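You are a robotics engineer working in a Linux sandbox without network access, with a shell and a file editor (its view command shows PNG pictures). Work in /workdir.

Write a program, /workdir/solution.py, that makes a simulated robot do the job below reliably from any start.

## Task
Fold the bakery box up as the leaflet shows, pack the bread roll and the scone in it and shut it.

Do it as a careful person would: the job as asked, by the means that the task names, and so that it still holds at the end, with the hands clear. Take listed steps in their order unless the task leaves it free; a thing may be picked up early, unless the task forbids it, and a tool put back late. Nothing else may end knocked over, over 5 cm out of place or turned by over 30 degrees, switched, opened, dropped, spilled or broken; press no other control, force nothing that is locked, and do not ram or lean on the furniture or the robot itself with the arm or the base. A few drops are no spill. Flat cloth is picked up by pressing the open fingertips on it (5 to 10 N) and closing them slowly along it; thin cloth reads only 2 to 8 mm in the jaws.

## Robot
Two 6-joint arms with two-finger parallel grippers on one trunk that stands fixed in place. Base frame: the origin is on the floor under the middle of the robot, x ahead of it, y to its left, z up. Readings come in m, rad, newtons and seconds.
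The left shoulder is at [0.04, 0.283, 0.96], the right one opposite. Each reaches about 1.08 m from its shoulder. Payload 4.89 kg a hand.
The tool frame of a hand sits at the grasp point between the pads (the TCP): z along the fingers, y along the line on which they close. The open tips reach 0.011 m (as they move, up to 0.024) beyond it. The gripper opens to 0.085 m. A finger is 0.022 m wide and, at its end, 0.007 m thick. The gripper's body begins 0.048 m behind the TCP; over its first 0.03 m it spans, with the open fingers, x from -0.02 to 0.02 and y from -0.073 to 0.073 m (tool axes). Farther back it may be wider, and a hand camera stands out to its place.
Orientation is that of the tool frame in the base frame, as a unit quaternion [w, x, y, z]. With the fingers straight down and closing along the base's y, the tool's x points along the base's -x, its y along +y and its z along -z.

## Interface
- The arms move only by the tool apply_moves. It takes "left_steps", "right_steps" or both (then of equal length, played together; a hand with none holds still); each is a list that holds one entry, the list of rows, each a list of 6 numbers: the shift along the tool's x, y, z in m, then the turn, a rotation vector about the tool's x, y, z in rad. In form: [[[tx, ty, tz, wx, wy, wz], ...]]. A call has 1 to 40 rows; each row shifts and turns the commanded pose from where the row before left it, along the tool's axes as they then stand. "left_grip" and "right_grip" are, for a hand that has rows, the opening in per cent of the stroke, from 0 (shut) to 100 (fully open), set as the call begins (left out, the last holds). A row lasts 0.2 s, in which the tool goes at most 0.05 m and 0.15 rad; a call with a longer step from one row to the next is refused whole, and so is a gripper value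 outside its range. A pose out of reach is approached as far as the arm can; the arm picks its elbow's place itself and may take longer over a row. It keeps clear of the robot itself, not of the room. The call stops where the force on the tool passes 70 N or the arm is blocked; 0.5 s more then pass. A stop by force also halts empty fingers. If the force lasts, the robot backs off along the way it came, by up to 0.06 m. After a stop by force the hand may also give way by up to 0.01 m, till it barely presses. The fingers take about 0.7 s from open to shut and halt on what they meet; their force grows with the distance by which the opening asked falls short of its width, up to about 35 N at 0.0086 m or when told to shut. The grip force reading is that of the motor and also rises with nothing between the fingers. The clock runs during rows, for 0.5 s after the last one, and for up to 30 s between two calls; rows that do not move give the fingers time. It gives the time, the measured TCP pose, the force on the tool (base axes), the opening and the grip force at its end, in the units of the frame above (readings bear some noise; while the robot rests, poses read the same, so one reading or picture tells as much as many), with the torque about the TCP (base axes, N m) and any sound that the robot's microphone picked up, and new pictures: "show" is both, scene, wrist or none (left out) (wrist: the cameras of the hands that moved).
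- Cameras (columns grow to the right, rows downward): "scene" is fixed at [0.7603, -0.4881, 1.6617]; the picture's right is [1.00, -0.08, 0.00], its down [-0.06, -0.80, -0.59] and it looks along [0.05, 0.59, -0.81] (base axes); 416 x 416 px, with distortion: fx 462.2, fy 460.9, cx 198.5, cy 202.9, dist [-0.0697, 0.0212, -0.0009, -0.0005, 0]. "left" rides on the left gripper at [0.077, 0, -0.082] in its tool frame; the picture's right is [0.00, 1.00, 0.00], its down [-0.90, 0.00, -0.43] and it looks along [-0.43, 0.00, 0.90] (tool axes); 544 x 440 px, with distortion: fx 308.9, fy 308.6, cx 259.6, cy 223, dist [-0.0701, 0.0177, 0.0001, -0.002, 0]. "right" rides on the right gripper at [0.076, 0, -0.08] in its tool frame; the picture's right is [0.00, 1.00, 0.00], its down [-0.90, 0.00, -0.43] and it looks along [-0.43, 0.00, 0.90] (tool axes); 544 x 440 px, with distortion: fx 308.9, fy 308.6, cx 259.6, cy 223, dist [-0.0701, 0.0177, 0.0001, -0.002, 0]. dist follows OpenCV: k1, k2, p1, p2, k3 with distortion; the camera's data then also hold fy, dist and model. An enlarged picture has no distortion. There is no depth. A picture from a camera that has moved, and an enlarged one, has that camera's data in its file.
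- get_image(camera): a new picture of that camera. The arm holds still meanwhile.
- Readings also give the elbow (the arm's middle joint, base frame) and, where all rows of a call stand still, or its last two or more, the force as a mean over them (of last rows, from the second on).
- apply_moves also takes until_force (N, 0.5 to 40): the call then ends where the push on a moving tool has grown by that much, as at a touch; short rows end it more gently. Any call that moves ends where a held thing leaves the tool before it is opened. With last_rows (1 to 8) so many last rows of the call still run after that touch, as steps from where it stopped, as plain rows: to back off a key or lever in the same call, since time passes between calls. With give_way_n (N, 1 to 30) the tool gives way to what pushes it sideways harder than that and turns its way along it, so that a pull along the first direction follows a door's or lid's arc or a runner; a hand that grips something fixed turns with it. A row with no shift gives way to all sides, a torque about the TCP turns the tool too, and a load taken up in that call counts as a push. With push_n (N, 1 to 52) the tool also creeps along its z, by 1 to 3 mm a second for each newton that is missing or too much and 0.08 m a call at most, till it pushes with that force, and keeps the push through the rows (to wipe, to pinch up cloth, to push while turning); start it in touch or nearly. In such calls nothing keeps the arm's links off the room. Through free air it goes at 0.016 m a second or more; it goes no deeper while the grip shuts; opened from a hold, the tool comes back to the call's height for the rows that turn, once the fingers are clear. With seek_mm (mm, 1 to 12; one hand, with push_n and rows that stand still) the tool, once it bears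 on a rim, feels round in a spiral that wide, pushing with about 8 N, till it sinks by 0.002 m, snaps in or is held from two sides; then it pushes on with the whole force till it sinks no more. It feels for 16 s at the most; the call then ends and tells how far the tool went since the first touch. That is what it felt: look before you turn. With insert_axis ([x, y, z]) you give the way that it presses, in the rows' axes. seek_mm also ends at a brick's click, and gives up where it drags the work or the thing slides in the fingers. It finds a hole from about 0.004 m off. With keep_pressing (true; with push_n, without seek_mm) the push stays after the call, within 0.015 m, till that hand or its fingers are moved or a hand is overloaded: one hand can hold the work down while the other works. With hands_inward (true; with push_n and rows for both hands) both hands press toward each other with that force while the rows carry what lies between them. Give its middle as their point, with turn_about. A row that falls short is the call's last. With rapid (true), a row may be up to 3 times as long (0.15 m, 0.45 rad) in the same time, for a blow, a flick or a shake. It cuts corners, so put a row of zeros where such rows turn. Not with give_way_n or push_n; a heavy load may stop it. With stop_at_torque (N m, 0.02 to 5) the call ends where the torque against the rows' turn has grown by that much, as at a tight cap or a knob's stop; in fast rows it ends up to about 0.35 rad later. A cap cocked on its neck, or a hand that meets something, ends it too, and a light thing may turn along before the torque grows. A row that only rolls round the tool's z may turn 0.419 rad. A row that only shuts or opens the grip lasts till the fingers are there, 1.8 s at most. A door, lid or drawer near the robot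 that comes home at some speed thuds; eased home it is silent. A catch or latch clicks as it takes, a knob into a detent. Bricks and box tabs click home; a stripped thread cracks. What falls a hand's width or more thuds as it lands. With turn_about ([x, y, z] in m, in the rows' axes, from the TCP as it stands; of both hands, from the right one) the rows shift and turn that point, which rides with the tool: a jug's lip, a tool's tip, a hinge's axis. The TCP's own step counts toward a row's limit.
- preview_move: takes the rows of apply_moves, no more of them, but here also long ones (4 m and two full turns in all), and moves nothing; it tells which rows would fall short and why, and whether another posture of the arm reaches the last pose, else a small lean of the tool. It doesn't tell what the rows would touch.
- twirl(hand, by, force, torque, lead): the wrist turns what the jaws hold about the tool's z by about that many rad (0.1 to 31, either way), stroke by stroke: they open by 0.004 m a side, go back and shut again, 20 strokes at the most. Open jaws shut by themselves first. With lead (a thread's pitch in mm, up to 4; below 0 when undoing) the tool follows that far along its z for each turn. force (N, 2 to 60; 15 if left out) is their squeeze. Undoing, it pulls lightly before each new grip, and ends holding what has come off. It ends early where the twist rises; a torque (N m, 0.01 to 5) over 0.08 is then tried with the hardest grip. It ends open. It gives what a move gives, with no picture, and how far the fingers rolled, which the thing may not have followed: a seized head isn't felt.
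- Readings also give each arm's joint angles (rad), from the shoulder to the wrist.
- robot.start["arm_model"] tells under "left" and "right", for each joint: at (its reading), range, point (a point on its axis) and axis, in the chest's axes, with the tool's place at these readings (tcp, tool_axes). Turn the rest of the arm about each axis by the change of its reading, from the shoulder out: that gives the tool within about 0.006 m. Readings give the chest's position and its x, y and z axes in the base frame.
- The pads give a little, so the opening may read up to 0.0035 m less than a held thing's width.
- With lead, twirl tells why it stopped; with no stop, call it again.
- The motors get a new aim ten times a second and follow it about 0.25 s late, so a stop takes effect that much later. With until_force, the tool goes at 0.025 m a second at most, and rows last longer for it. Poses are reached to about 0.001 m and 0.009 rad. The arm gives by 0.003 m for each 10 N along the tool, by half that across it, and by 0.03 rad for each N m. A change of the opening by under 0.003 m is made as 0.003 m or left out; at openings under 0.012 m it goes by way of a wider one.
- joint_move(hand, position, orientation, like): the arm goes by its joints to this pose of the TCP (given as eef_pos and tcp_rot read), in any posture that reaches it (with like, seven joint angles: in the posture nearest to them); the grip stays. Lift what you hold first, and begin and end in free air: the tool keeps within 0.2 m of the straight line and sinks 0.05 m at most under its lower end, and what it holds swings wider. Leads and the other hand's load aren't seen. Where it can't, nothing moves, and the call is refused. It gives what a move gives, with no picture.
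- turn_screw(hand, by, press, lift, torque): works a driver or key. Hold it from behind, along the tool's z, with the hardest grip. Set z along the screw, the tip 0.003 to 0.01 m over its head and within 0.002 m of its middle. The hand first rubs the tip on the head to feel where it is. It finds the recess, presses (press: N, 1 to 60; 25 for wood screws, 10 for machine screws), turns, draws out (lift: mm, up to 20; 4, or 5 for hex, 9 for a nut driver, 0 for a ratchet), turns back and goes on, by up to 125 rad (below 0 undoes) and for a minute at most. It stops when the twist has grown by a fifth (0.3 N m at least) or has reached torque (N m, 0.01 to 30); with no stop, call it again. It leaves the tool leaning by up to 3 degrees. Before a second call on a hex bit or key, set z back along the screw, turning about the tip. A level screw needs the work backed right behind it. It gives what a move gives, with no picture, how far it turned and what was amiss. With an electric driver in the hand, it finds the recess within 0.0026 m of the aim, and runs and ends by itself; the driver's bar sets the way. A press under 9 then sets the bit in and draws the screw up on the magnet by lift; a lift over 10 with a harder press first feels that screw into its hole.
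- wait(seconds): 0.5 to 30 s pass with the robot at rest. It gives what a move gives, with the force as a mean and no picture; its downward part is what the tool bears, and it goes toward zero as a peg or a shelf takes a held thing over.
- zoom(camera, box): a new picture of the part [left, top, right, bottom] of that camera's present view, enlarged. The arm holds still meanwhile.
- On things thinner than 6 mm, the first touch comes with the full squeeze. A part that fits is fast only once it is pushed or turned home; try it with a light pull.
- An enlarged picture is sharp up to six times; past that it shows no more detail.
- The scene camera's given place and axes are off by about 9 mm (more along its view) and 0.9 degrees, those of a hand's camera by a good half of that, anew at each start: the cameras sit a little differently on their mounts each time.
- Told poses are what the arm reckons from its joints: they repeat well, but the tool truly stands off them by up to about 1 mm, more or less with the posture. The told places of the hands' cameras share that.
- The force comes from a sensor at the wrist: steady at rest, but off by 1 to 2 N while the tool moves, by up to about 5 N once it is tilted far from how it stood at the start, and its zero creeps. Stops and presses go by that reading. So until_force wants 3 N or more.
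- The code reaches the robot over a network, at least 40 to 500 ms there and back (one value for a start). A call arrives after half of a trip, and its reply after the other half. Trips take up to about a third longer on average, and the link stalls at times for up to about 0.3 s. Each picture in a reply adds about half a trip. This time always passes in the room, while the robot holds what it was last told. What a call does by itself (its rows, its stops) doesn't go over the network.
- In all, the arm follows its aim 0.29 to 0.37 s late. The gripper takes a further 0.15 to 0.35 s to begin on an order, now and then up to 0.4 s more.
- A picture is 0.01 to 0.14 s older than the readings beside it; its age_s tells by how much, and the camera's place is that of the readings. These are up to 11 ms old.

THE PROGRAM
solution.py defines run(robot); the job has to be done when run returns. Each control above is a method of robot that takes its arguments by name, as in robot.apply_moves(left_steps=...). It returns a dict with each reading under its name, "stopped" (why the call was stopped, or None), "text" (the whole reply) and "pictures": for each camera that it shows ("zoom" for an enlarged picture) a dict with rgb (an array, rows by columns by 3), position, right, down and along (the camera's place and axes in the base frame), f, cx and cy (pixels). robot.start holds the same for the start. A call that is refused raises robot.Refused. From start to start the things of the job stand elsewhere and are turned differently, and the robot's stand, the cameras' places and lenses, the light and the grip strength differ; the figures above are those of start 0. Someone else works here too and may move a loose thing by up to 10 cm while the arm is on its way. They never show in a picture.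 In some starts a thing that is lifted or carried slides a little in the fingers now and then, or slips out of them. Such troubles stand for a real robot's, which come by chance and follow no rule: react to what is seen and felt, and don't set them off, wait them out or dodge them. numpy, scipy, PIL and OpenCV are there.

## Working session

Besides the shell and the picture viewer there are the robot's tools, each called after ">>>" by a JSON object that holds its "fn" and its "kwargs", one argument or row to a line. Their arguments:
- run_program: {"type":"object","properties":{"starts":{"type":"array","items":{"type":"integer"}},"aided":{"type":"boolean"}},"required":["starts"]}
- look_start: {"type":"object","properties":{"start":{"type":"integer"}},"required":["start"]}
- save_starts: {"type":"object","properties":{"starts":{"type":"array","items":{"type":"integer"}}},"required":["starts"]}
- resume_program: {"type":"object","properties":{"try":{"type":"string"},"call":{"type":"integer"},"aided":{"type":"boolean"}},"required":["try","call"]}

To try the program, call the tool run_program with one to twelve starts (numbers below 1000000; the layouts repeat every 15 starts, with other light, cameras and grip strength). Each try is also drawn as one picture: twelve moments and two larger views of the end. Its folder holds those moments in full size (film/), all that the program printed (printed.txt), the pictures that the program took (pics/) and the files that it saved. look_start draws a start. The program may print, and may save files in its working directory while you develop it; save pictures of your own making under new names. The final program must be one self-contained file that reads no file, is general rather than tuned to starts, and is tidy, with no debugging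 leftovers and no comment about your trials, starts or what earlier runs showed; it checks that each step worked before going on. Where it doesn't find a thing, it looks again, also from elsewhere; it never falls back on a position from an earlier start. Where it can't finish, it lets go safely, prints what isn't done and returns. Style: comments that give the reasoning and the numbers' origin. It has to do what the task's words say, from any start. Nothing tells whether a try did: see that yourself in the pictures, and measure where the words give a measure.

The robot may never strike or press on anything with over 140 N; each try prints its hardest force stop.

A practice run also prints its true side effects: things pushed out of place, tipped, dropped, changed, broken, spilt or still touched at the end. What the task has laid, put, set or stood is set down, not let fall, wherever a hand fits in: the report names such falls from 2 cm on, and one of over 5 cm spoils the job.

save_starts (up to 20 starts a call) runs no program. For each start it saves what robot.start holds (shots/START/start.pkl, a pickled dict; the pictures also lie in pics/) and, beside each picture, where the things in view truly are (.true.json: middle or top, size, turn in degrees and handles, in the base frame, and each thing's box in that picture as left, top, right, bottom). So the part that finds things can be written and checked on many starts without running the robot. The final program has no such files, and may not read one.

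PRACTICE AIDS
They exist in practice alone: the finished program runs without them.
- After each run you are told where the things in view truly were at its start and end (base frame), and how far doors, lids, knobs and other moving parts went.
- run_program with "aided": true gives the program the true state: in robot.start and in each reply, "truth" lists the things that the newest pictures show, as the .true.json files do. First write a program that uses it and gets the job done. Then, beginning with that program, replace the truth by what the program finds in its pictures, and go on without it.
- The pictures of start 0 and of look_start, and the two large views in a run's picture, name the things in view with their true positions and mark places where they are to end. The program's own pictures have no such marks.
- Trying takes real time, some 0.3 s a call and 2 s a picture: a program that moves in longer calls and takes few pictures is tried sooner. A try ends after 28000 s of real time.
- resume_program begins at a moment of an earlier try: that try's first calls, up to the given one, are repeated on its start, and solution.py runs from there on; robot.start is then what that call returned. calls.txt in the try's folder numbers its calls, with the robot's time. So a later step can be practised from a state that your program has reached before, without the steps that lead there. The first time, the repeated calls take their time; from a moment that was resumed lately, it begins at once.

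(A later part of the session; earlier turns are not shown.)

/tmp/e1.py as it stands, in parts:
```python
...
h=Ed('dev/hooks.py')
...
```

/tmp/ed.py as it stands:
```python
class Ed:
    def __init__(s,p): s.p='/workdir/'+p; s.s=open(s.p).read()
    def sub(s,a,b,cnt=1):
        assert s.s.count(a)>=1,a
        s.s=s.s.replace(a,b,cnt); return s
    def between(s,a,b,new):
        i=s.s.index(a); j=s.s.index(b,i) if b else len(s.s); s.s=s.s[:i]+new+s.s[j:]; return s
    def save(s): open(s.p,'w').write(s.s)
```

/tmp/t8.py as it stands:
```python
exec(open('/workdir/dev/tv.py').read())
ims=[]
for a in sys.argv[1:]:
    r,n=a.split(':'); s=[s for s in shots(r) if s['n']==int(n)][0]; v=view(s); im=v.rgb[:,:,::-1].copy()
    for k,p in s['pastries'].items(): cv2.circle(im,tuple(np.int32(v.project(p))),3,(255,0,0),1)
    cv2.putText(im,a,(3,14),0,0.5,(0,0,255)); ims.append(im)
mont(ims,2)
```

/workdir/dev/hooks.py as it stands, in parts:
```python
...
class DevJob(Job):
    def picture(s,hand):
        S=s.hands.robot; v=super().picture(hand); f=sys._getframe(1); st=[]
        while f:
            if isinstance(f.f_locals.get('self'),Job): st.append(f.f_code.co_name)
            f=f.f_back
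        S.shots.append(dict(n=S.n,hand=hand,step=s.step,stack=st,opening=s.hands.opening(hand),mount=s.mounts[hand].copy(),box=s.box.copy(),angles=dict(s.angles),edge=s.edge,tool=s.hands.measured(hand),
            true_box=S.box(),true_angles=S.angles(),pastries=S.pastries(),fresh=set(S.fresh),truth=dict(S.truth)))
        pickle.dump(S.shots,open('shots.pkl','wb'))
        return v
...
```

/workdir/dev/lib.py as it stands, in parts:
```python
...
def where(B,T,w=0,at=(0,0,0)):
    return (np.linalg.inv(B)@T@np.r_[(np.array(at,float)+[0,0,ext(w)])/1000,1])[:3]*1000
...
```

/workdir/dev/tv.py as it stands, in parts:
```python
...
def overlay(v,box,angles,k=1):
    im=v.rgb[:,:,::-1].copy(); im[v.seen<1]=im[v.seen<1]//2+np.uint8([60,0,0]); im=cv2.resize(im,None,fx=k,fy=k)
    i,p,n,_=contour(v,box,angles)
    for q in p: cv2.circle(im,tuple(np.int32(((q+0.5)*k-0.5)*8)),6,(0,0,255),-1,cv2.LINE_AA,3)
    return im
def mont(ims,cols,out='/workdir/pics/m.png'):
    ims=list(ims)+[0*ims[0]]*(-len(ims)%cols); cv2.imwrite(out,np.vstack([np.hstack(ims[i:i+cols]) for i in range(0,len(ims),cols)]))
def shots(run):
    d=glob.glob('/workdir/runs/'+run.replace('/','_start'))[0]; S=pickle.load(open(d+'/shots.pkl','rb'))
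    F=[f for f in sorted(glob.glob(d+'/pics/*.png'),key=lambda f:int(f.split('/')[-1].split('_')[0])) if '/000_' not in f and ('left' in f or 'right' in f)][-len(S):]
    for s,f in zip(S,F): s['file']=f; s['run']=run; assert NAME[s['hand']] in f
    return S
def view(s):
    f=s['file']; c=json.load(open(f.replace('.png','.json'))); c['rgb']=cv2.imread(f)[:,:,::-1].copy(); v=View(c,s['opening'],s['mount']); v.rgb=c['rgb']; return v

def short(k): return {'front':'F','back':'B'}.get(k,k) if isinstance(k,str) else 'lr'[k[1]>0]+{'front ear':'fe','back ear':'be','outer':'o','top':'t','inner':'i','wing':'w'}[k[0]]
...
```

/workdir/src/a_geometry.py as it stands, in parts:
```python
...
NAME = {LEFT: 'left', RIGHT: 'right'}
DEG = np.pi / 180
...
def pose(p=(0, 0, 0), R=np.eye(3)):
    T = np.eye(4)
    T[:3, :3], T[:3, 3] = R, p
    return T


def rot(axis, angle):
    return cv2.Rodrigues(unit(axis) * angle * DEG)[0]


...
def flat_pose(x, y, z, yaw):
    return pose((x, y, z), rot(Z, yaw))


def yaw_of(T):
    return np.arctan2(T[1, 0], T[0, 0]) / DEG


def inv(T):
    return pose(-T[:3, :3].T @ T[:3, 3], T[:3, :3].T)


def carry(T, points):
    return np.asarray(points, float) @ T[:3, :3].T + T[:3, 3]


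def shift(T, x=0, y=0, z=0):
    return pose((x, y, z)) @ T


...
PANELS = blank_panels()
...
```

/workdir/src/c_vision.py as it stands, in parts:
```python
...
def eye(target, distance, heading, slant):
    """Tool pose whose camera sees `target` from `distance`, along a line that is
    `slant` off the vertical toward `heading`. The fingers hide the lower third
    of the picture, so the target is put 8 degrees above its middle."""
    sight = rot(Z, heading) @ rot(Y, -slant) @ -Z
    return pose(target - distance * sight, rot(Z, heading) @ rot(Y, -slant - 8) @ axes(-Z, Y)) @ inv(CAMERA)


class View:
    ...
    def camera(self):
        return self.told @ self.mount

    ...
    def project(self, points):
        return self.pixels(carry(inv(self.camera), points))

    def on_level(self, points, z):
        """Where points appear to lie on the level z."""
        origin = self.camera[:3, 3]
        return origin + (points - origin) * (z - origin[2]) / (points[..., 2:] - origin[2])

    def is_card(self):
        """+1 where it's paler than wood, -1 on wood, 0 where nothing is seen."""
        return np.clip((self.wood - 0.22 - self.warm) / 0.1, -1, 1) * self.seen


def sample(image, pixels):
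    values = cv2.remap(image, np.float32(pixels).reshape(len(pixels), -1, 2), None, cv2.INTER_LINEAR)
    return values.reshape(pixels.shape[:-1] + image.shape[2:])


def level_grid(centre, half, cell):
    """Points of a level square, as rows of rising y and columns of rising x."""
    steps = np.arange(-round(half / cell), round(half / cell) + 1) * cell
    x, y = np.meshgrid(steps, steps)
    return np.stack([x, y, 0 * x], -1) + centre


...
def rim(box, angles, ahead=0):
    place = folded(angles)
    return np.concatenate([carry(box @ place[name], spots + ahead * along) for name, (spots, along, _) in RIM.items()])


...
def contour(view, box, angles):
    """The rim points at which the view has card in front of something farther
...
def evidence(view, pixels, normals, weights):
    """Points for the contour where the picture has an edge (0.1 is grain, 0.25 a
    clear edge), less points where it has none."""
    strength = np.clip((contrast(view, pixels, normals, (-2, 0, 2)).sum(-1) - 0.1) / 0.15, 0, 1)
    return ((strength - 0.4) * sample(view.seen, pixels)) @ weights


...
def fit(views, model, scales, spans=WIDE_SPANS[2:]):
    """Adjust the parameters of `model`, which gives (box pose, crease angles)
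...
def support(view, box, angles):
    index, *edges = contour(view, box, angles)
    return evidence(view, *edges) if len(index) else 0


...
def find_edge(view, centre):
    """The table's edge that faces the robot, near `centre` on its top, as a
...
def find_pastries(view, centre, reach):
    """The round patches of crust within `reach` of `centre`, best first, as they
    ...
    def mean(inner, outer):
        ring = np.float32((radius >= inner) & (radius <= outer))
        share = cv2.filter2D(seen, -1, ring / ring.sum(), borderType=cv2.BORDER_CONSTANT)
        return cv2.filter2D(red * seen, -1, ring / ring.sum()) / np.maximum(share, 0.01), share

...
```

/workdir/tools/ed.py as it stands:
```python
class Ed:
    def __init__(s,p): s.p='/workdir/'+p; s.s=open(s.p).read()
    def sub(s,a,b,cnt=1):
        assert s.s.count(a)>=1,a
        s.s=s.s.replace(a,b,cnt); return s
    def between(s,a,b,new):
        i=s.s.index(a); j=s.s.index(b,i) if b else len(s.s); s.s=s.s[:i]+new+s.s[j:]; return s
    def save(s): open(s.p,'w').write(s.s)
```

```bash
cd /workdir && cat > /tmp/t10.py <<'E'
import re,glob,sys
for d in sorted(sum([glob.glob('/workdir/runs/%s_start*'%r) for r in sys.argv[1:]],[])):
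    L=[l for l in open(d+'/trace.txt') if 'lock_side' in l or '=====' in l]
    o='';n=0;k=0
    for l in L+['=====']:
        if '=====' in l:
            if o: print(d[-3:],o)
            o='';k=0; 
            if 'lock the' in l: h='L' if 'left' in l else 'R'; s=h.lower()
            continue
        k+=1
        if k<5 or k>12: continue
        m=re.search(h+r'\[(.*?)\] F\[(.*?)\] w([\d.]+)/([\d.]+)',l)
        if not m: continue
        g=lambda n:(re.search(r' '+s+n+r'(-?\d+)',l.split('|')[1]) or [0,'90'])[1]
        F=[float(x) for x in m[2].split()]
        o+=(h if k==5 else '')+' w%s/%.0f(%.0f,%.0f)%s+%s%s'%(m[3],float(m[4]),F[0]*(1 if h=='R' else -1),F[2],g('t'),g('i'),'!' if '!!' in l else '') if float(m[3])<25 and float(m[3])>1 else (' !top' if '!!' in l else '')
E
python3 /tmp/t10.py 043 050
```

```text
104 L w16.8/16(-7,3)99+65 w7.1/0(-0,4)86+94 w7.1/0(-0,-0)86+94 w7.1/0(-0,0)90+90 w6.5/11(0,-0)90+90! w6.5/12(-0,-0)90+90
104 R w16.8/14(-8,6)99+64 w7.1/1(-3,6)87+90 w7.1/0(0,0)87+90 w7.1/0(-0,1)90+90! w6.5/12(1,1)90+90
109 L w16.8/16(-7,5)99+65 w6.4/1(-2,6)87+94 w6.4/1(-2,2)87+94 w6.4/1(0,2)90+90! w6.4/14(-1,1)90+90
109 R w16.8/19(-7,5)99+65 w6.8/0(-3,4)90+90! w6.8/0(0,0)90+90 w6.8/0(-1,1)90+90 w6.4/12(-2,1)90+90
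110 L w17.0/13(-6,3)99+65 w11.2/12(-6,7)78+95 w11.2/12(-2,21)77+96 w6.5/9(0,14)80+101 !top
110 R w16.4/12(-8,6)100+63 w14.9/23(-8,8)90+74 w14.3/23(-6,28)90+78 w13.9/23(-6,28)90+80
112 L w16.0/17(-6,4)95+71 w6.8/4(-1,7)90+90! w7.2/0(1,8)90+90 w7.2/0(-0,0)90+90 w6.4/16(1,1)90+90
112 R w16.8/20(-8,5)99+64 w6.8/5(-3,8)90+90! w6.8/6(-2,10)90+90 w6.8/16(-2,8)90+90
114 L w16.8/11(-8,4)97+67 w6.8/2(-3,5)90+93 w6.8/2(2,-1)90+92 w6.8/1(2,2)90+90! w6.4/11(2,1)90+90
114 R w16.4/12(-8,6)100+64 w14.4/22(-10,10)90+77 w14.0/22(-8,27)90+80 w13.2/22(-8,28)86+83 !top
116 L w17.9/0(-1,0)98+65 w15.7/14(-6,3)94+72 w6.4/10(0,8)75+105 w6.7/10(2,15)90+90! w6.4/14(-0,13)90+90
116 R w16.5/17(-7,6)99+64 w6.4/2(-4,7)90+90! w6.4/2(1,3)90+90 w6.4/2(0,3)90+90 w6.4/16(-0,2)90+90
121 L w16.4/9(-5,2)96+68 w10.9/7(-4,6)77+97 w11.2/8(-3,12)76+98 w6.5/8(1,10)85+96 !top
121 R w16.9/9(-8,5)100+63 w14.0/13(-7,9)87+81 w14.0/13(-5,22)86+83 w6.5/20(-2,22)78+102 !top
123 L w16.8/16(-7,5)98+66 w6.5/2(-0,6)90+90! w6.5/2(-0,-0)90+90 w6.5/2(0,3)90+90 w6.5/13(-0,4)90+90
123 R w16.8/17(-10,6)100+64 w7.3/1(-4,5)90+90! w7.3/1(-1,0)90+90 w7.3/0(-1,1)90+90 w6.5/12(1,0)90+90
124 L w14.5/9(-6,4)90+80 w6.7/0(-3,6)86+94 w6.7/1(0,0)86+93 w6.7/0(-1,0)90+90! w6.4/14(-1,1)90+90
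124 R w16.8/19(-7,7)99+65 w7.2/1(-4,6)90+90! w7.2/1(-0,-0)90+90 w7.2/1(0,0)90+90 w6.4/18(0,-0)90+90
125 L w17.2/12(-7,2)98+66 w6.8/2(-1,4)90+90! w7.6/1(1,-0)90+90 w8.0/1(2,1)90+90 w6.4/8(2,1)90+90
125 R w16.4/10(-8,6)100+63 w9.2/3(-6,7)74+103 w9.2/3(-4,6)74+103 w6.4/7(-2,5)75+105 !top
126 L w16.8/11(-8,4)98+66 w10.1/8(-6,7)76+99 w7.1/0(-2,6)84+96 w7.1/0(0,2)85+96 w6.3/6(0,1)86+95
126 R w16.8/10(-7,6)100+64 w14.5/22(-8,8)90+79 w13.7/13(-6,21)84+86 w6.3/10(-1,16)90+90!
128 L w13.5/7(-5,3)83+87 w7.6/5(-4,5)73+106 w6.7/3(-0,0)85+96 w6.7/3(-0,4)85+95 w6.7/16(-0,4)86+95
128 R w16.7/21(-7,7)99+65 w6.5/5(-3,8)90+90! w6.7/0(-2,6)90+90 w7.3/1(2,1)90+90 w6.5/17(0,1)90+90
129 L w16.8/13(-8,4)98+66 w9.6/11(-5,8)75+100 w11.2/0(-1,9)90+90! w6.8/0(-0,0)90+90 w6.4/10(-1,-0)90+90
129 R w16.8/16(-8,6)99+64 w14.0/25(-8,8)87+81 w13.2/25(-6,26)84+86 w6.4/11(-1,23)90+90!
130 L w17.2/9(-5,3)99+65 w12.8/11(-5,7)82+90 w13.2/12(-3,23)81+90 w6.4/7(2,16)90+90!
130 R w16.7/10(-8,6)100+63 w15.2/20(-9,9)93+73 w14.7/20(-5,30)90+75 w14.3/20(-5,30)90+78
130 R w12.3/0(-0,0)135+32 w7.3/1(-2,1)136+32 w7.9/1(-3,6)133+42 w3.3/2(-5,4)115+63
130 R w12.3/0(-1,-0)127+41 w6.8/0(-2,1)127+42 w7.3/2(-3,4)129+48 w2.0/2(-5,2)110+69
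130 R w12.8/0(-3,2)100+68 w12.3/0(-0,0)102+68 w8.8/4(-6,1)95+75 w8.8/4(-7,9)90+85 w4.8/4(-8,7)88+90
130 R w12.3/0(-1,0)106+64 w6.8/0(-2,1)107+65 w6.8/0(-1,1)113+68 w2.0/12(-3,0)104+78
130 R w12.8/1(-1,0)97+71 w12.3/0(-0,0)99+70 w9.2/4(-6,1)93+76 w8.8/4(-6,9)90+85 w4.4/4(-8,7)84+93
132 L w17.2/15(-9,4)99+65 w6.4/0(-2,4)86+94 w6.8/2(2,-0)86+94 w6.8/1(1,0)90+90! w6.4/13(0,-0)90+90
132 R w16.8/19(-9,4)98+65 w8.0/0(-4,6)90+90! w8.0/1(0,0)90+90 w8.0/0(0,1)90+90 w6.4/14(-1,1)90+90
133 L w16.6/12(-7,4)99+64 w7.2/0(-2,4)86+94 w7.2/1(0,-0)86+93 w7.2/0(-0,1)90+90! w6.5/12(1,0)90+90
133 R w16.9/14(-10,6)100+64 w7.9/0(-4,5)90+90 w7.6/0(-0,-0)90+90 w7.6/0(-0,0)90+90 w6.5/12(-1,-0)90+90!
```

```bash
cd /workdir && f() { grep -E "^($2) " runs/050_start$1/trace.txt | sed -E 's/ ~[A-Za-z]+//g; s/attempt:748>//; s/fold_side:452>lock_side//; s/ lid-1[0-9]//' | cut -c1-210; }; f 130 '22[6-9]|23[0-3]'; echo; python3 tools/tr.py 050/126 196 216 | cut -c1-150; echo; python3 tools/tr.py 050/128 180 202 | cut -c1-150
```

```text
226 547  :416 L[-77 6 1] F[0.1 -1.2 19.2] w32.8/2.5 R[72 -0 18] F[-3.8 1.2 1.9] w19.1/1.8 | B88 F88 ri61 rt102
227 549  :416 L[-77 6 1] F[0.8 -1.1 18.4] w32.3/3.1 R[74 -0 18] F[-7.9 0.1 5.6] w16.7/9.5 | B88 F88 ri63 rt100 (-0.6 0.4 0.1 y0.1)
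228 551  :416 L[-77 6 1] F[1.5 -1.3 18.4] w32.3/2.5 R[75 -0 18] F[-9.4 -2.1 8.7] w15.2/20.0 | B88 F88 ri73 rt93 (0.4 0.3 0.1 y0.1)
229 553  :417 L[-77 6 1] F[1.4 -1.0 18.0] w32.3/2.6 R[75 -0 18] F[-5.2 -5.6 29.8] w14.7/19.7 | B88 F88 ri75
230 555  :422 L[-77 6 1] F[1.4 -0.9 18.1] w32.3/2.2 R[76 -0 18] F[-4.6 -5.5 29.8] w14.3/19.8 | B88 F88 ri78
231 558  :423 L[-77 6 1] F[1.2 -1.8 18.8] w32.3/2.9 R[76 -0 19] F[0.1 -0.5 -0.5] w29.7/0.0 | B88 F88 rt81
232 560  :424 L[-77 6 1] F[1.0 -1.2 18.3] w32.3/2.7 R[78 -0 69] F[0.1 -0.8 -0.7] w29.7/0.0 | B88 F88 rt81
233 561  :426>press:302 L[-77 6 1] F[1.1 -1.9 18.8] w32.3/3.1 R[78 -1 76] F[-0.0 -0.5 -0.3] w0.0/16.4 | B88 F88 rbe87 ri51 ro52 rt60

196  fold_side:452>lock_side:416 L[-70 -1 17] w24.8/0.3 | B86 li53 lt101    
197  fold_side:452>lock_side:416 L[-73 -1 16] F2,0,2 w18.5/1.8 | li61    
198  fold_side:452>lock_side:416 L[-74 -1 16] F8,1,4 w16.8/10.8 | li66 lt98 (-0.4 -0.0 y0.2)   
199  fold_side:452>lock_side:416 L[-77 -1 17] F6,0,7 w10.1/7.7 | li99 lt76    
200  fold_side:452>lock_side:417 L[-79 -1 6] F2,1,6 w7.1/0.2 R[78 6 2] F0,-1,19 | li96 lt84    STOP let go
201  fold_side:452>lock_side:417 L[-79 -0 6] F0,0,2 R[78 6 2] F1,-4,21 | B85 lt85    
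202  fold_side:452>lock_side:422 | li95 lt86    
203  fold_side:452>lock_side:423 L[-79 -0 7] w30.0/0.1 | li93    
204  fold_side:452>lock_side:424 L[-79 -0 82] |     
205  lock_side:426>press:302 L[-79 0 76] w0.0/17.4 |     
206  lock_side:426>press:303 L[-79 0 55] F0,-1,8 | B88 li. lt.   !!click 
207  fold_side:452>lock_side:427 L[-78 -0 82] |     
208  attempt:748>fold_side:453 R[78 6 71] |  (0.6 0.0 y0.2)   STOP let go
209  attempt:748>fold_side:453 R[78 6 86] |     
210  look_at_box:45>park:55 R[79 5 196] | F88    
  # locate True q0.88 err (-0.9 0.1 0.3 y0.1)
===== 7 lock the right side wall
216  hold_side:350>press:302 L[-79 6 87] w30.0/0.0 |  (0.9 -0.1 y-0.1)   

180  fold_side:451>raise_side:391 L[-186 -45 -32] F-1,1,-2 |     
181  fold_side:451>raise_side:393 L[-152 -2 54] F1,0,-2 | li7 lo39 lt8    
182  fold_side:451>raise_side:394 L[-164 -2 43] w47.5/0.1 | li6 lo44 lt7    
183  fold_side:451>raise_side:398 L[-65 -2 28] | B83 lbe. li32 lo. lt86    
184  fold_side:452>lock_side:416 L[-65 -2 23] w38.1/0.3 | B84 li42 lt.    
185  fold_side:452>lock_side:416 L[-68 -2 20] w32.1/0.6 | li51    
186  fold_side:452>lock_side:416 L[-71 -2 18] w25.1/1.0 | li62 lt93    
187  fold_side:452>lock_side:416 L[-74 -1 17] F2,-1,0 w18.4/0.4 | li72 lt94    
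188  fold_side:452>lock_side:416 L[-75 -2 18] F5,-2,3 w13.5/6.7 | li87 lt83    
189  fold_side:452>lock_side:416 L[-78 -2 18] F4,0,5 w7.6/5.1 | li106 lt73    
190  fold_side:452>lock_side:417 L[-78 -2 9] R[77 6 2] F-1,-1,4 | li96 lt85    STOP let go
191  fold_side:452>lock_side:417 L[-79 -0 8] F0,-3,4 R[77 6 2] F0,-5,21 | li95 (0.5 0.1 y1.3)   
192  fold_side:452>lock_side:422 | lt86    
193  fold_side:452>lock_side:423 L[-78 0 8] w29.7/0.0 | li94    
194  fold_side:452>lock_side:424 L[-79 -0 82] |     
195  lock_side:426>press:302 L[-78 -0 76] w0.0/32.1 |     
196  lock_side:426>press:303 L[-78 -0 55] F-1,-4,11 | B88 li. lt.   !!click 
197  fold_side:452>lock_side:427 L[-78 -0 81] |     
198  attempt:748>fold_side:453 R[79 6 86] |  (0.5 -0.9 y1.3)   
199  look_at_box:45>park:55 R[79 6 196] | F88    
```

```bash
cd /workdir && python3 tools/tr.py 050/123 352 390 | cut -c1-150; for s in 123 124 125 128 129 132 133; do echo $s $(grep -E "tuck:|# locate" runs/050_start$s/trace.txt | grep -B1 -A12 -m1 "tuck:" | grep -E "locate|tuck:68[5-9]|tuck:69" | python3 -c "
import sys,re
for l in sys.stdin:
    if 'locate' in l: print(l.split('True')[1].strip()[:70],'|',end=' ')
    else: print(' '.join(re.findall(r' ((?:flap|lid)-?\d+)',l.split('|')[1])),''.join(re.findall(r'\(.*?\)',l.split('|')[1])),';',end=' ')
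"); done
```

```text
352  attempt:748>fold_flap:639 R[24 52 134] w6.7/0.1 |     
353  attempt:748>fold_flap:640 R[24 51 171] |     
354  attempt:748>fold_flap:641 R[24 85 147] F-2,-1,6 | B88 flap101 lid-16    
355 wait attempt:748>fold_flap:642 |     
356  attempt:748>fold_flap:645 R[24 62 147] w80.0/0.3 | B89 flap58 lid-3    
357  attempt:748>fold_flap:646 R[23 14 154] | lid-2    
358  attempt:748>fold_flap:647 L[-82 -10 75] |     STOP let go
359  attempt:748>fold_flap:647 L[-82 -10 95] R[25 12 154] |     
  # locate True q0.81 err (-1.6 -14.8 -0.3 y-0.2) lid-10/-2 flap67/58 lfe93/89 lbe84/89 li81/90 ri85/89 rw98/94
===== 14 shut the lid
366  shut:688>tuck:671 R[20 128 215] w46.5/0.1 |  (1.6 14.8 y0.2)   
367  tuck:672>hold_rim:622 L[-112 -10 83] w50.0/0.1 |     
368  tuck:672>hold_rim:623 L[-86 -10 57] |     
369  tuck:672>hold_rim:624 L[-86 -10 51] F0,-5,17 w52.0/7.5 |     
370  shut:688>tuck:673 R[20 127 132] |     
371  shut:688>tuck:675 R[20 86 134] | B91 lid10    
372  shut:688>tuck:675 R[20 46 132] | lid32    
373  shut:688>tuck:675 R[20 10 126] | lid42    
374  shut:688>tuck:675 R[20 -21 117] | lid44  639 54 760; 632 -1 760;  
375  shut:688>tuck:677 R[20 -19 67] | flap75 lid74  639 54 760; 633 -1 760;  
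376  shut:688>tuck:679 R[20 -28 67] | flap58 lid77    
377  attempt:748>shut:689 R[20 -43 58] F0,3,4 | F91 flap50 lid87    
378  attempt:748>shut:691 R[20 -43 57] F0,2,8 | flap46 lid88 (1.6 14.8 y-0.8)   
379 wait attempt:748>shut:692 | flap43 (1.5 15.8 y-0.8)   
380  attempt:748>shut:694 R[20 -44 92] | flap46 lid65    
381  attempt:748>shut:695 L[-86 -10 90] F-2,0,0 w50.0/0.1 | lid66    STOP let go
382  attempt:748>shut:695 | lid65    
385  look_at_box:47>look:40 R[20 -44 199] | lid55    
  # locate True q0.77 err (-1.6 -2.4 -0.3 y0.3) lfe93/90 lbe84/90 li81/90 rbe86/90 ri85/89 rw98/94
389  shut:697>park:55 R[342 -71 238] |  (1.6 2.4 y-0.3)   
===== 14 shut the lid
390  shut:687>reopen:655 R[20 -113 196] w0.0/28.8 |     
123 q0.81 err (-1.6 -14.8 -0.3 y-0.2) lid-10/-2 flap67/58 lfe93/89 lbe84/8 | q0.77 err (-1.6 -2.4 -0.3 y0.3) lfe93/90 lbe84/90 li81/90 rbe86/90 ri8 |
124 q0.85 err (-0.2 1.8 0.1 y0.3) lt99/92 li91/87 | q0.98 err (0.2 2.1 0.1 y-0.2) flap80/89 lt100/92 li91/87 |
125 q0.82 err (2.0 1.4 0.4 y0.7) F95/90 lt100/90 li94/89 rt86/90 ri86/89 | q0.96 err (-0.0 0.1 0.4 y0.5) flap66/89 lt100/90 li94/89 rt87/90 ri86/ |
128 q0.86 err (-0.7 -7.8 0.5 y-0.6) F98/90 flap63/58 li84/89 rbe85/89 ri85 | q0.96 err (-1.0 -0.8 0.5 y-0.4) F93/89 flap66/89 lbe86/90 li84/90 rbe8 |
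129 q0.83 err (0.0 0.9 0.4 y-0.2) F95/90 lt92/89 li85/90 rfe96/89 rbe85/89 | q0.96 err (-0.7 -0.7 0.4 y0.3) flap65/88 lt93/89 li86/90 rfe96/89 rbe8 |
132 q0.81 err (0.8 1.5 -0.0 y0.1) li83/90 rfe99/89 | q0.93 err (-0.6 0.8 -0.0 y-0.3) F92/89 flap49/89 li83/90 rfe99/89 |
133 q0.88 err (-0.6 1.5 1.1 y-0.3) lt84/90 li80/89 ri84/90 | q0.95 err (-0.7 1.1 1.1 y-0.5) flap55/89 lt85/90 li80/89 ri84/90 |Traceback (most recent call last):
  File "<string>", line 4, in <module>
    if 'locate' in l: print(l.split('True')[1].strip()[:70],'|',end=' ')
                            ~~~~~~~~~~~~~~~^^^
IndexError: list index out of range
```

```bash
cd /workdir && cat > /tmp/t11.py <<'E'
exec(open('/workdir/dev/tv.py').read())
ims=[]
for a in sys.argv[1:]:
    r,n=a.split(':'); S=shots(r); s=min(S,key=lambda s:abs(s['n']-int(n))); v=view(s)
    im=overlay(v,shift(s['true_box'],z=s['box'][2,3]-740),s['true_angles'])
    print(s['n'],s['stack'][:4],'cam in box',carry(inv(s['box']),v.camera[:3,3]).round())
    cv2.putText(im,a,(3,14),0,0.5,(0,0,255)); ims.append(im)
mont(ims,2)
E
python3 /tmp/t11.py 050/123:365 050/129:105
```

```text
365 ['look', 'look_at_box', 'check', 'fold_flap'] cam in box [  3. -24. 344.]
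105 ['look', 'look_at_box', 'check', 'front_wall'] cam in box [ -5. -73. 318.]
```

View /workdir/pics/m.png

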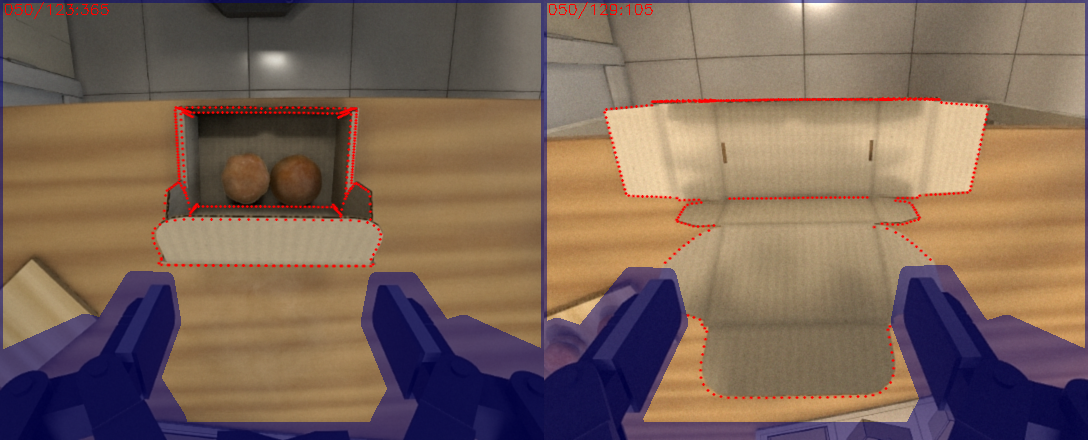

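```bash
cd /workdir && python3 - <<'E'
import sys; sys.path.insert(0,'tools')
from ed import Ed
e=Ed('src/c_vision.py')
e.between('def read_box(','def find_edge(','''def share(views, box, angles):
    """How much of the contour the pictures bear out, from 0 to 1."""
    return np.mean([support(view, box, angles) / max(contour(view, box, angles)[3].sum(), 50) + 0.4 for view in views])


def best_shift(view, box, angles):
    """The pose within 30 mm and 9 degrees of `box` at which the contour fits best as it is."""
    index, _, normals, weights = contour(view, box, angles)
    points, moves = rim(np.eye(4), angles)[index], level_grid(0, 30, 3).reshape(-1, 1, 3)
    turned = [box @ pose(R=rot(Z, turn)) for turn in np.arange(-9, 9.1, 1.5)]
    scores = np.array([evidence(view, view.project(carry(T, points) + moves), normals, weights) for T in turned])
    turn, move = np.unravel_index(scores.argmax(), scores.shape)
    return shift(turned[turn], *moves[move, 0])


def read_box(view, box, angles, moved, fixed):
    """The box's pose and crease angles, from a view and what they are expected to be. The
    creases in `moved` may stand at any angle, the others within some degrees or be `fixed`."""
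    expected, angles = angles, dict(angles)
    free = [name for name in PANELS if name in angles and name not in fixed]
    for _ in range(2):
        for name in [name for name in free if name in moved]:
            angles[name] = max(np.r_[angles[name], -30:120:2.5], key=lambda angle: support(
                view, box, {**angles, name: angle}) - min(abs(angle - expected[name]), 30) / 15)
        box, angles = fit([view], lambda x, box=box, angles=angles: (
            box @ flat_pose(x[0], x[1], 0, x[2]), {**angles, **{name: angles[name] + turn for name, turn in zip(free, x[3:])}}),
            np.array([5, 5, 2] + [3] * len(free)))
    return box, angles


''').save()
E
cat > /tmp/b1.py <<'E'
exec(open('/workdir/dev/tv.py').read())
import os; from multiprocessing import Pool
cv2.setNumThreads(1)
SQ={'front':89.3,'back':90}
for h in NAME: SQ.update({('front ear',h):89.4,('back ear',h):89.4,('outer',h):89.5,('top',h):90,('inner',h):90})
def one(s):
    v=view(s); st=s['stack']; T=s['true_angles']; tb=shift(s['true_box'],z=s['box'][2,3]-740)
    moved=['lid','flap'] if ('fold_flap' in st or 'shut' in st) else ['lid']+[k for k in s['angles'] if k[0]=='wing'][-1:] if 'fold_wing' in st else []
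    A={**s['angles'],**SQ}; out=[]
    if 'shut' in st and T['lid']<70: A.update(lid=55,flap=50)
    for b in (s['box'],best_shift(v,s['box'],A)):
        b,a=read_box(v,b,A,moved,SQ); e=inv(tb)@b
        out.append((share([v],b,a),support(v,b,a),e[0,3],e[1,3],yaw_of(e),max([abs(a[k]-T[k]) for k in moved if k!='flap' or T['lid']<70]+[0])))
    return s['run'],s['n'],st[3],out,{short(k):round(T[k]) for k in T if k in('lid','flap','back') or (k[0]=='wing' and T[k]>5)}
S=[s for k in (121,123,124,125,126,128,129,132,133) for s in shots('050/%d'%k) if s['step']>=8 and 'check' in s['stack'] and 'take_stock' not in s['stack']]
with Pool(2) as p:
    for r,n,w,o,T in p.imap(one,S):
        bad=any(abs(x[2])>2.5 or abs(x[3])>2.5 or x[5]>5 or x[0]<0.8 for x in o)
        if bad or w=='fold_flap': print(r,n,w,' || '.join('q%.2f s%.0f (%.1f %.1f %.1f) a%.0f'%x for x in o),T if w=='fold_flap' else '')
print(len(S))
E
time OMP_NUM_THREADS=1 python3 /tmp/b1.py
```

```text
050/121 313 pack q0.53 s23 (-5.8 -5.3 0.1) a0 || q0.69 s50 (-0.1 -5.4 -0.1) a0 
050/123 325 fold_wing q0.72 s56 (-0.2 4.3 -0.1) a3 || q0.84 s79 (-0.2 -1.0 0.1) a1 
050/123 344 fold_wing q0.84 s65 (-1.3 -0.6 -0.2) a0 || q0.77 s56 (-1.4 -6.5 -0.3) a2 
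050/123 365 fold_flap q0.94 s76 (-1.7 -0.7 -0.4) a1 || q0.82 s52 (-1.9 -14.8 0.7) a115 {'B': 89, 'rw': 94, 'lid': -2, 'lw': 92, 'flap': 58}
050/123 388 shut q0.52 s11 (-1.6 -22.6 0.4) a20 || q0.77 s35 (-1.6 -2.5 0.4) a1 
050/123 406 reopen q0.92 s78 (-1.4 0.5 0.3) a1 || q0.69 s21 (5.4 28.8 0.3) a61 
050/123 409 reopen q0.95 s70 (-1.5 -0.3 0.5) a0 || q0.91 s71 (-1.3 -7.5 0.5) a5 
050/124 290 pack q0.75 s50 (-0.5 4.2 0.2) a0 || q0.89 s70 (-0.4 0.5 0.3) a0 
050/124 397 fold_wing q0.78 s65 (0.7 0.8 0.2) a2 || q0.71 s55 (0.7 -6.6 0.3) a5 
050/124 418 fold_flap q0.85 s88 (-0.2 1.0 0.3) a1 || q0.85 s88 (-0.2 1.0 0.3) a1 {'lw': 95, 'B': 89, 'lid': -11, 'rw': 92, 'flap': 63}
050/125 342 fold_wing q0.75 s56 (-0.3 0.6 -0.1) a2 || q0.75 s56 (-0.3 0.5 -0.1) a2 
050/125 382 fold_flap q0.77 s55 (0.4 0.3 0.6) a36 || q0.86 s80 (0.4 0.3 0.6) a1 {'lw': 93, 'B': 89, 'lid': -11, 'flap': 58, 'rw': 93}
050/126 321 pack q0.52 s21 (2.4 4.6 3.0) a0 || q0.89 s86 (-0.5 -0.2 0.1) a0 
050/128 243 bring_to q0.63 s39 (4.5 0.4 -0.9) a0 || q0.87 s80 (-0.6 0.4 -0.9) a0 
050/128 350 fold_wing q0.80 s63 (-0.2 0.5 -0.1) a1 || q0.80 s63 (-0.2 0.5 -0.1) a1 
050/128 370 fold_flap q0.87 s85 (-0.6 0.3 -0.6) a1 || q0.67 s35 (-0.7 -5.5 -0.2) a118 {'rw': 95, 'B': 89, 'lid': -7, 'flap': 58, 'lw': 92}
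050/128 392 shut q0.74 s43 (-6.0 -1.1 -0.4) a20 || q0.96 s62 (-0.9 -1.1 -0.3) a1 
050/129 286 pack q0.86 s77 (-0.5 -0.6 -0.5) a0 || q0.64 s42 (-0.6 -5.7 -0.9) a0 
050/129 361 fold_wing q0.74 s53 (-0.6 0.4 -0.8) a3 || q0.74 s53 (-0.6 0.4 -0.8) a3 
050/129 382 fold_flap q0.84 s79 (-0.4 -0.4 -0.3) a1 || q0.84 s79 (-0.4 -0.4 -0.3) a1 {'B': 89, 'lid': -11, 'rw': 93, 'lw': 93, 'flap': 58}
050/132 366 fold_flap q0.84 s69 (0.6 0.4 0.0) a1 || q0.84 s69 (0.6 0.4 0.0) a1 {'B': 89, 'lw': 95, 'lid': -10, 'rw': 94, 'flap': 58}
050/133 367 fold_flap q0.88 s87 (-0.6 0.7 -0.4) a1 || q0.88 s87 (-0.6 0.7 -0.3) a1 {'lw': 92, 'B': 89, 'lid': -9, 'rw': 97, 'flap': 58}
61
real	1m24.140s
user	2m42.112s
sys	0m3.704s
```

```bash
cd /workdir && cat > /tmp/b2.py <<'E'
exec(open('/workdir/dev/tv.py').read())
from multiprocessing import Pool
cv2.setNumThreads(1)
cell=2
off=level_grid(0,44,cell); radius=np.linalg.norm(off,axis=2); ang=np.arctan2(off[...,1],off[...,0])/DEG
def score(f,seen,wood,mode):
    def mean(m):
        ring=np.float32(m)/m.sum(); sh=cv2.filter2D(seen,-1,ring,borderType=cv2.BORDER_CONSTANT)
        return cv2.filter2D(f*seen,-1,ring)/np.maximum(sh,0.01),sh
    c,cs=mean(radius<=22); ring=(radius>=31)&(radius<=40); a,s_=mean(ring)
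    secs=[mean(ring&(np.abs((ang-t+90)%180-90)<20)) for t in range(0,180,30)]
    worst=np.max([np.where(s>0.3,m,-9) for m,s in secs],0)
    ok=(cs>0.9)&(s_>0.5)
    if mode=='mean': return (c-a)*ok*(c>wood+0.03)
    if mode=='pair': return (c-worst)*ok*(c>wood+0.03)
    if mode=='min': return np.minimum(c-worst,c-wood)*ok
VAR=[(0,'mean'),(0,'pair'),(0.15,'pair'),(0.15,'min'),(0.25,'min')]
def one(s):
    v=view(s); P={k:p for k,p in s['pastries'].items()}; tb=s['true_box']
    centre=np.r_[np.mean(list(P.values()),0)[:2],766]; grid=level_grid(centre,330,cell); px=v.project(grid)
    R,L,seen,card=sample(v.red,px),sample(v.light,px),sample(v.seen,px),sample(v.is_card(),px)
    dep=carry(inv(s['edge']),grid)[...,1]; table=(dep>10)&(dep<500)
    D={k:np.linalg.norm((grid-p)[...,:2],axis=2) for k,p in P.items()}
    woodok=cv2.erode(np.uint8((card<-0.5)&(seen>0.99)&table),np.ones((45,45)))>0
    for d in D.values(): woodok&=d>90
    out=[]
    rng=np.random.default_rng(s['n']); cand=np.argwhere(woodok&(D['scone']<160)); i0=np.array(np.unravel_index(D['scone'].argmin(),seen.shape))
    for k,mode in VAR:
        f=R+k*L; wood=np.median((v.red+k*v.light)[v.is_card()<-0.5]); S=score(f,seen,wood,mode)
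        tr=[S[d<12].max() if seen[d<26].mean()>0.95 else np.nan for d in D.values()]
        fa=(S*table*(D['scone']>45)*(D['bread roll']>45)); j=np.unravel_index(fa.argmax(),fa.shape)
        ps=np.nan
        if len(cand) and not np.isnan(tr[1]):
            g=f.copy(); disc=np.argwhere(D['scone']<25); pts=cand[np.random.default_rng(1).choice(len(cand),1)]
            for i1 in pts: g[tuple((disc-i0+i1).T)]=f[tuple(disc.T)]
            S2=score(g,seen,wood,mode); ps=min(S2[i-4:i+5,j_-4:j_+5].max() for i,j_ in pts)
        out.append((*tr,ps,fa.max()))
    return s['run'],s['n'],np.array(out)
runs=['050/%d'%k for k in (121,123,124,125,126,128,129,130,132,133)]+['043/%d'%k for k in (104,109,110,112,114,116)]
S=[s for r in runs for s in shots(r) if ('search_pastries' in s['stack'] or s['stack'][:2]==['look','pick']) and len(s['pastries'])==2 and s['n']<335]
with Pool(2) as p: R=p.map(one,S)
A=np.array([r[2] for r in R]); print(len(A))
for i,vv in enumerate(VAR):
    print(vv,*['%s %s'%(n,np.sort(A[:,i,j][~np.isnan(A[:,i,j])])[:5].round(3)) for j,n in enumerate(('roll','scone','pasted'))],'false',np.sort(A[:,i,3])[::-1][:6].round(3),[R[k][:2] for k in np.argsort(-A[:,i,3])[:2]],sep='\n   ')
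E
OMP_NUM_THREADS=1 python3 /tmp/b2.py 2>&1 | grep -v Warn | tr -s ' ' | paste -sd' ' | sed 's/ (0/\n(0/g'
```

```text
56
(0, 'mean')  roll [0.18 0.18 0.19 0.19 0.19]  scone [0.06 0.08 0.09 0.09 0.09]  pasted [0.01 0.04 0.06 0.07 0.07]  false  [0.12 0.08 0.08 0.08 0.08 0.08]  [('050/124', 294), ('050/123', 15)]
(0, 'pair')  roll [0.14 0.16 0.17 0.18 0.18]  scone [-0. 0.06 0.07 0.08 0.08]  pasted [-0. 0.02 0.04 0.05 0.06]  false  [0.1 0.06 0.03 0.03 0.03 0.03]  [('050/124', 294), ('050/121', 332)]
(0.15, 'pair')  roll [0. 0.13 0.14 0.15 0.15]  scone [-0. 0.08 0.1 0.1 0.1 ]  pasted [-0. -0. 0.06 0.07 0.07]  false  [0.09 0.05 0.01 0.01 0.01 0.01]  [('050/121', 332), ('050/124', 16)]
(0.15, 'min')  roll [-0.01 0.08 0.09 0.09 0.1 ]  scone [-0.01 0.08 0.08 0.08 0.08]  pasted [-0. -0. 0.06 0.06 0.07]  false  [0.06 0.03 0.02 0.02 0.01 0.01]  [('050/121', 332), ('050/124', 16)]
(0.25, 'min')  roll [-0.08 0.02 0.05 0.06 0.06]  scone [-0. 0.07 0.07 0.07 0.07]  pasted [-0.01 -0. 0.03 0.06 0.07]  false  [0.07 0.05 0.03 0.02 0.02 0.02]  [('050/121', 332), ('050/124', 16)]
```

```bash
cd /workdir && python3 - <<'E'
s=open('/tmp/b2.py').read()
s=s.replace("VAR=[(0,'mean'),(0,'pair'),(0.15,'pair'),(0.15,'min'),(0.25,'min')]","VAR=[(0.08,'pair'),(0.12,'pair')]")
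s=s.replace("out.append((*tr,ps,fa.max()))","out.append((*tr,ps,fa.max()))\n        if k==0.12 and (np.nanmin([*tr,ps,1])<0.055 or fa.max()>0.025): print(s['run'],s['n'],np.round([*tr,ps,fa.max()],3),'false px',px[j].round(),'wood',round(float(wood),2),[round(float(f[d<20].mean()-wood),3) for d in D.values()],[p.round() for p in P.values()],flush=True)")
open('/tmp/b2.py','w').write(s)
E
OMP_NUM_THREADS=1 python3 /tmp/b2.py 2>&1 | grep -v Warn | sed 's/array//g' | tr -s ' ' | paste -sd' ' | sed 's/ (0\./\n(0./g; s/ 0[45]0\//\n&/g; s/ 043\//\n&/g'; python3 /tmp/t8.py 050/121:332 050/124:16
```

```text
050/121 332 [0.3 0.08 0.09 0.08] false px [452. 190.] wood 0.79 [0.115, 0.097] [([651., 41., 760.]), ([ 996., -334., 758.])]
 050/121 320 [ 0. nan nan 0.] false px [-227. -75.] wood 0.84 [0.012, -0.839] [([651., 41., 760.]), ([ 996., -334., 758.])]
 050/126 325 [ 0.21 -0. -0. 0. ] false px [ -10. -237.] wood 0.73 [0.112, 0.003] [([647., 38., 760.]), ([599., 18., 767.])]
 043/116 271 [ nan 0.17 -0. 0. ] false px [ 731. -297.] wood 0.78 [-0.785, 0.1] [([498., 52., 760.]), ([ 672., -384., 768.])] 56
(0.08, 'pair')  roll [0.13 0.15 0.17 0.17 0.17]  scone [-0. 0.08 0.09 0.09 0.09]  pasted [-0. -0. 0.06 0.06 0.06]  false  [0.07 0.02 0.01 0.01 0.01 0.01]  [('050/121', 332), ('043/109', 16)]
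(0.12, 'pair')  roll [0. 0.13 0.15 0.16 0.16]  scone [-0. 0.08 0.09 0.1 0.1 ]  pasted [-0. -0. 0.06 0.07 0.07]  false  [0.08 0.01 0.01 0.01 0. 0. ]  [('050/121', 332), ('043/109', 243)]
```

View /workdir/pics/m.png

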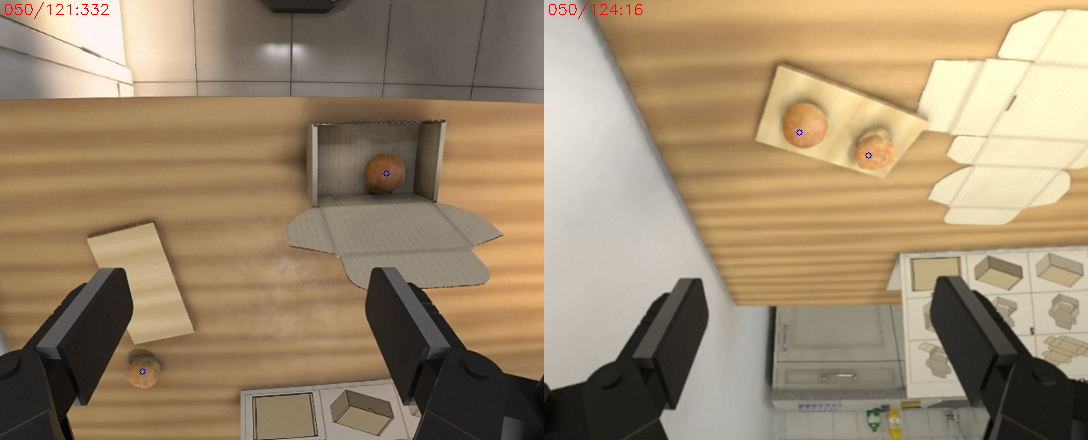

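```bash
cd /workdir && python3 - <<'E'
import sys; sys.path.insert(0,'tools')
from ed import Ed
e=Ed('src/c_vision.py')
e.between('def find_pastries(',None,'''def find_pastries(view, centre, reach):
    """The round patches of crust within `reach` of `centre`, best first, as they appear on
    that point's level. The pastries are 50 to 60 mm across, and at least 0.06 redder than
    what lies round them. A little of the lightness is added, since the wood's grain is red
    only where it is dark."""
    cell, crust = 2, view.red + 0.08 * view.light
    grid = level_grid(centre, reach + 44, cell)
    pixels = view.project(grid)
    seen = sample(view.seen, pixels)
    colour = seen * sample(crust, pixels)
    x, y, _ = np.moveaxis(level_grid(0, 44, cell), -1, 0)
    radius, hour = np.hypot(x, y), np.arctan2(y, x) // (30 * DEG) % 12

    def mean(patch, least):
        patch = np.float32(patch) / patch.sum()
        part = cv2.filter2D(seen, -1, patch, borderType=cv2.BORDER_CONSTANT)
        return np.where(part > least, cv2.filter2D(colour, -1, patch) / np.maximum(part, least), -9)

    middle = mean(radius <= 22, 0.9)
    ring = np.array([mean((abs(radius - 35.5) < 5) & (hour == k), 0.5) for k in range(12)])
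    # A streak of grain goes on at two opposite sides, a corner of bare table over a third of
    # the ring. The other pastry covers a quarter of it at the most.
    around = np.maximum((ring[:6] + ring[6:]).max(0) / 2, np.sort(ring, 0)[-4])
    score = (middle - around) * (middle > np.median(crust[view.is_card() < -0.5]) - 0.03) * (np.median(ring, 0) > -1)
    score[np.linalg.norm(grid - centre, axis=2) > reach] = 0
    found = []
    while score.max() > 0.04:
        near = np.linalg.norm(grid - grid[np.unravel_index(score.argmax(), score.shape)], axis=2)
        found.append(grid[(near < 12) & (score > 0.85 * score.max())].mean(0))
        score[near < 42] = 0
    return found
''').save()
E
cat > /tmp/b3.py <<'E'
exec(open('/workdir/dev/tv.py').read())
from multiprocessing import Pool
cv2.setNumThreads(1)
def one(s):
    v=view(s); P=s['pastries']; st=s['stack']; box=s['true_box']
    if 'check' in st: kind='box'; c=carry(box,20*Z); reach=80
    elif 'search_pastries' in st: kind='search'; c=np.r_[np.mean(list(P.values()),0)[:2],770]; reach=400
    else:
        kind='pick' if st[0]=='look' else 'close'; t=s['tool'][:3,3]; c=min(P.values(),key=lambda p:np.linalg.norm((p-t)[:2])); reach=140 if kind=='pick' else 14
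    F=[f for f in find_pastries(v,c,reach) if 10<carry(inv(s['edge']),f)[1]<500]
    errs=[]; msg=''
    for k,p in P.items():
        vis=sample(v.seen,v.project(level_grid(p,26,4))).mean()>0.95 and np.linalg.norm((p-c)[:2])<reach-8
        q=v.on_level(p[None],c[2])[0]; d=[np.linalg.norm(f-q) for f in F]
        if d and min(d)<25: errs.append(min(d)); F.pop(int(np.argmin(d)))
        elif vis: msg+=' MISS '+k
    if F: msg+=' FALSE %s'%[v.project(f).round() for f in F]
    if errs and max(errs)>8 and kind!='search': msg+=' err%.0f'%max(errs)
    return s['run'],s['n'],kind,errs,msg
runs=sys.argv[1:] or ['050/%d'%k for k in (121,123,124,125,126,128,129,130,132,133)]+['043/%d'%k for k in (104,109,110,112,114,116)]
S=[s for r in runs for s in shots(r) if ('search_pastries' in s['stack'] or 'pack' in s['stack']) and len(s['pastries'])==2 and s['n']<345]
with Pool(2) as p: R=p.map(one,S)
for r in R:
    if r[4]: print(r[:3],r[4])
for k in ('search','pick','close','box'):
    e=np.concatenate([r[3] for r in R if r[2]==k]); print(k,len(e),np.percentile(e,[50,90,100]))
E
OMP_NUM_THREADS=1 python3 /tmp/b3.py
```

```text
('050/121', 332, 'search')  FALSE [array([459., 291.])]
('050/123', 15, 'search')  FALSE [array([529., 228.]), array([376., 175.]), array([528.,  41.])]
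('050/124', 16, 'search')  FALSE [array([461.,  21.])]
('050/124', 259, 'close')  err9
('050/124', 294, 'pick')  FALSE [array([195., 295.])]
('050/125', 15, 'search')  FALSE [array([465.,  29.])]
('050/126', 15, 'search')  FALSE [array([430., 272.])]
('050/126', 321, 'box')  MISS scone
('050/126', 325, 'pick')  MISS scone
('050/126', 329, 'box')  MISS scone
('050/126', 332, 'search')  FALSE [array([531., 329.])]
('050/128', 15, 'search')  FALSE [array([404., 255.])]
('050/129', 15, 'search')  FALSE [array([512.,  25.])]
('050/130', 16, 'search')  FALSE [array([446., 292.]), array([425., 262.])]
('050/132', 15, 'search')  FALSE [array([517.,  36.]), array([447., 290.]), array([414., 251.])]
('050/133', 15, 'search')  FALSE [array([531., 234.])]
('043/110', 15, 'search')  FALSE [array([463.,  31.]), array([531., 225.])]
('043/114', 15, 'search')  FALSE [array([512.,  24.])]
('043/116', 15, 'search')  FALSE [array([527.,  39.]), array([466.,  45.])]
search 44 [ 6.57 11.28 15.33]
pick 50 [2.02 4.12 5.74]
close 32 [3.36 5.51 9.1 ]
box 42 [2.86 4.43 6.99]
```

```bash
cd /workdir && python3 - <<'E'
import sys; sys.path.insert(0,'tools')
from ed import Ed
e=Ed('src/c_vision.py')
e.sub('def find_pastries(view, centre, reach):','def find_pastries(view, centre, reach, on_card=False):')
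e.sub('''    only where it is dark."""
    cell, crust = 2, view.red + 0.08 * view.light
''','''    only where it is dark. Against card, warmth alone shows even the scone's pale sides."""
    cell = 2
    crust, above_wood = (view.warm / 3, -0.08) if on_card else (view.red + 0.08 * view.light, 0.03)
''')
e.sub('''    score = (middle - around) * (middle > np.median(crust[view.is_card() < -0.5]) - 0.03) * (np.median(ring, 0) > -1)
''','''    wood = np.median(crust[view.is_card() < -0.5])
    score = (middle - around) * (middle > wood + above_wood) * (np.median(ring, 0) > -1)
''').save()
E
sed -i 's/F=\[f for f in find_pastries(v,c,reach) if/F=[f for f in find_pastries(v,c,reach,kind=="box") if (kind!="box" or np.all(np.abs(carry(inv(box),f))[:2]<(65,42))) and/' /tmp/b3.py; OMP_NUM_THREADS=1 python3 /tmp/b3.py
```

```text
('050/124', 259, 'close')  err9
('050/126', 321, 'box')  MISS scone
('050/126', 325, 'pick')  MISS scone
('050/126', 329, 'box')  MISS scone
search 44 [ 6.57 11.28 15.33]
pick 50 [2.02 4.12 5.74]
close 32 [3.36 5.51 9.1 ]
box 42 [2.68 5.04 6.77]
```

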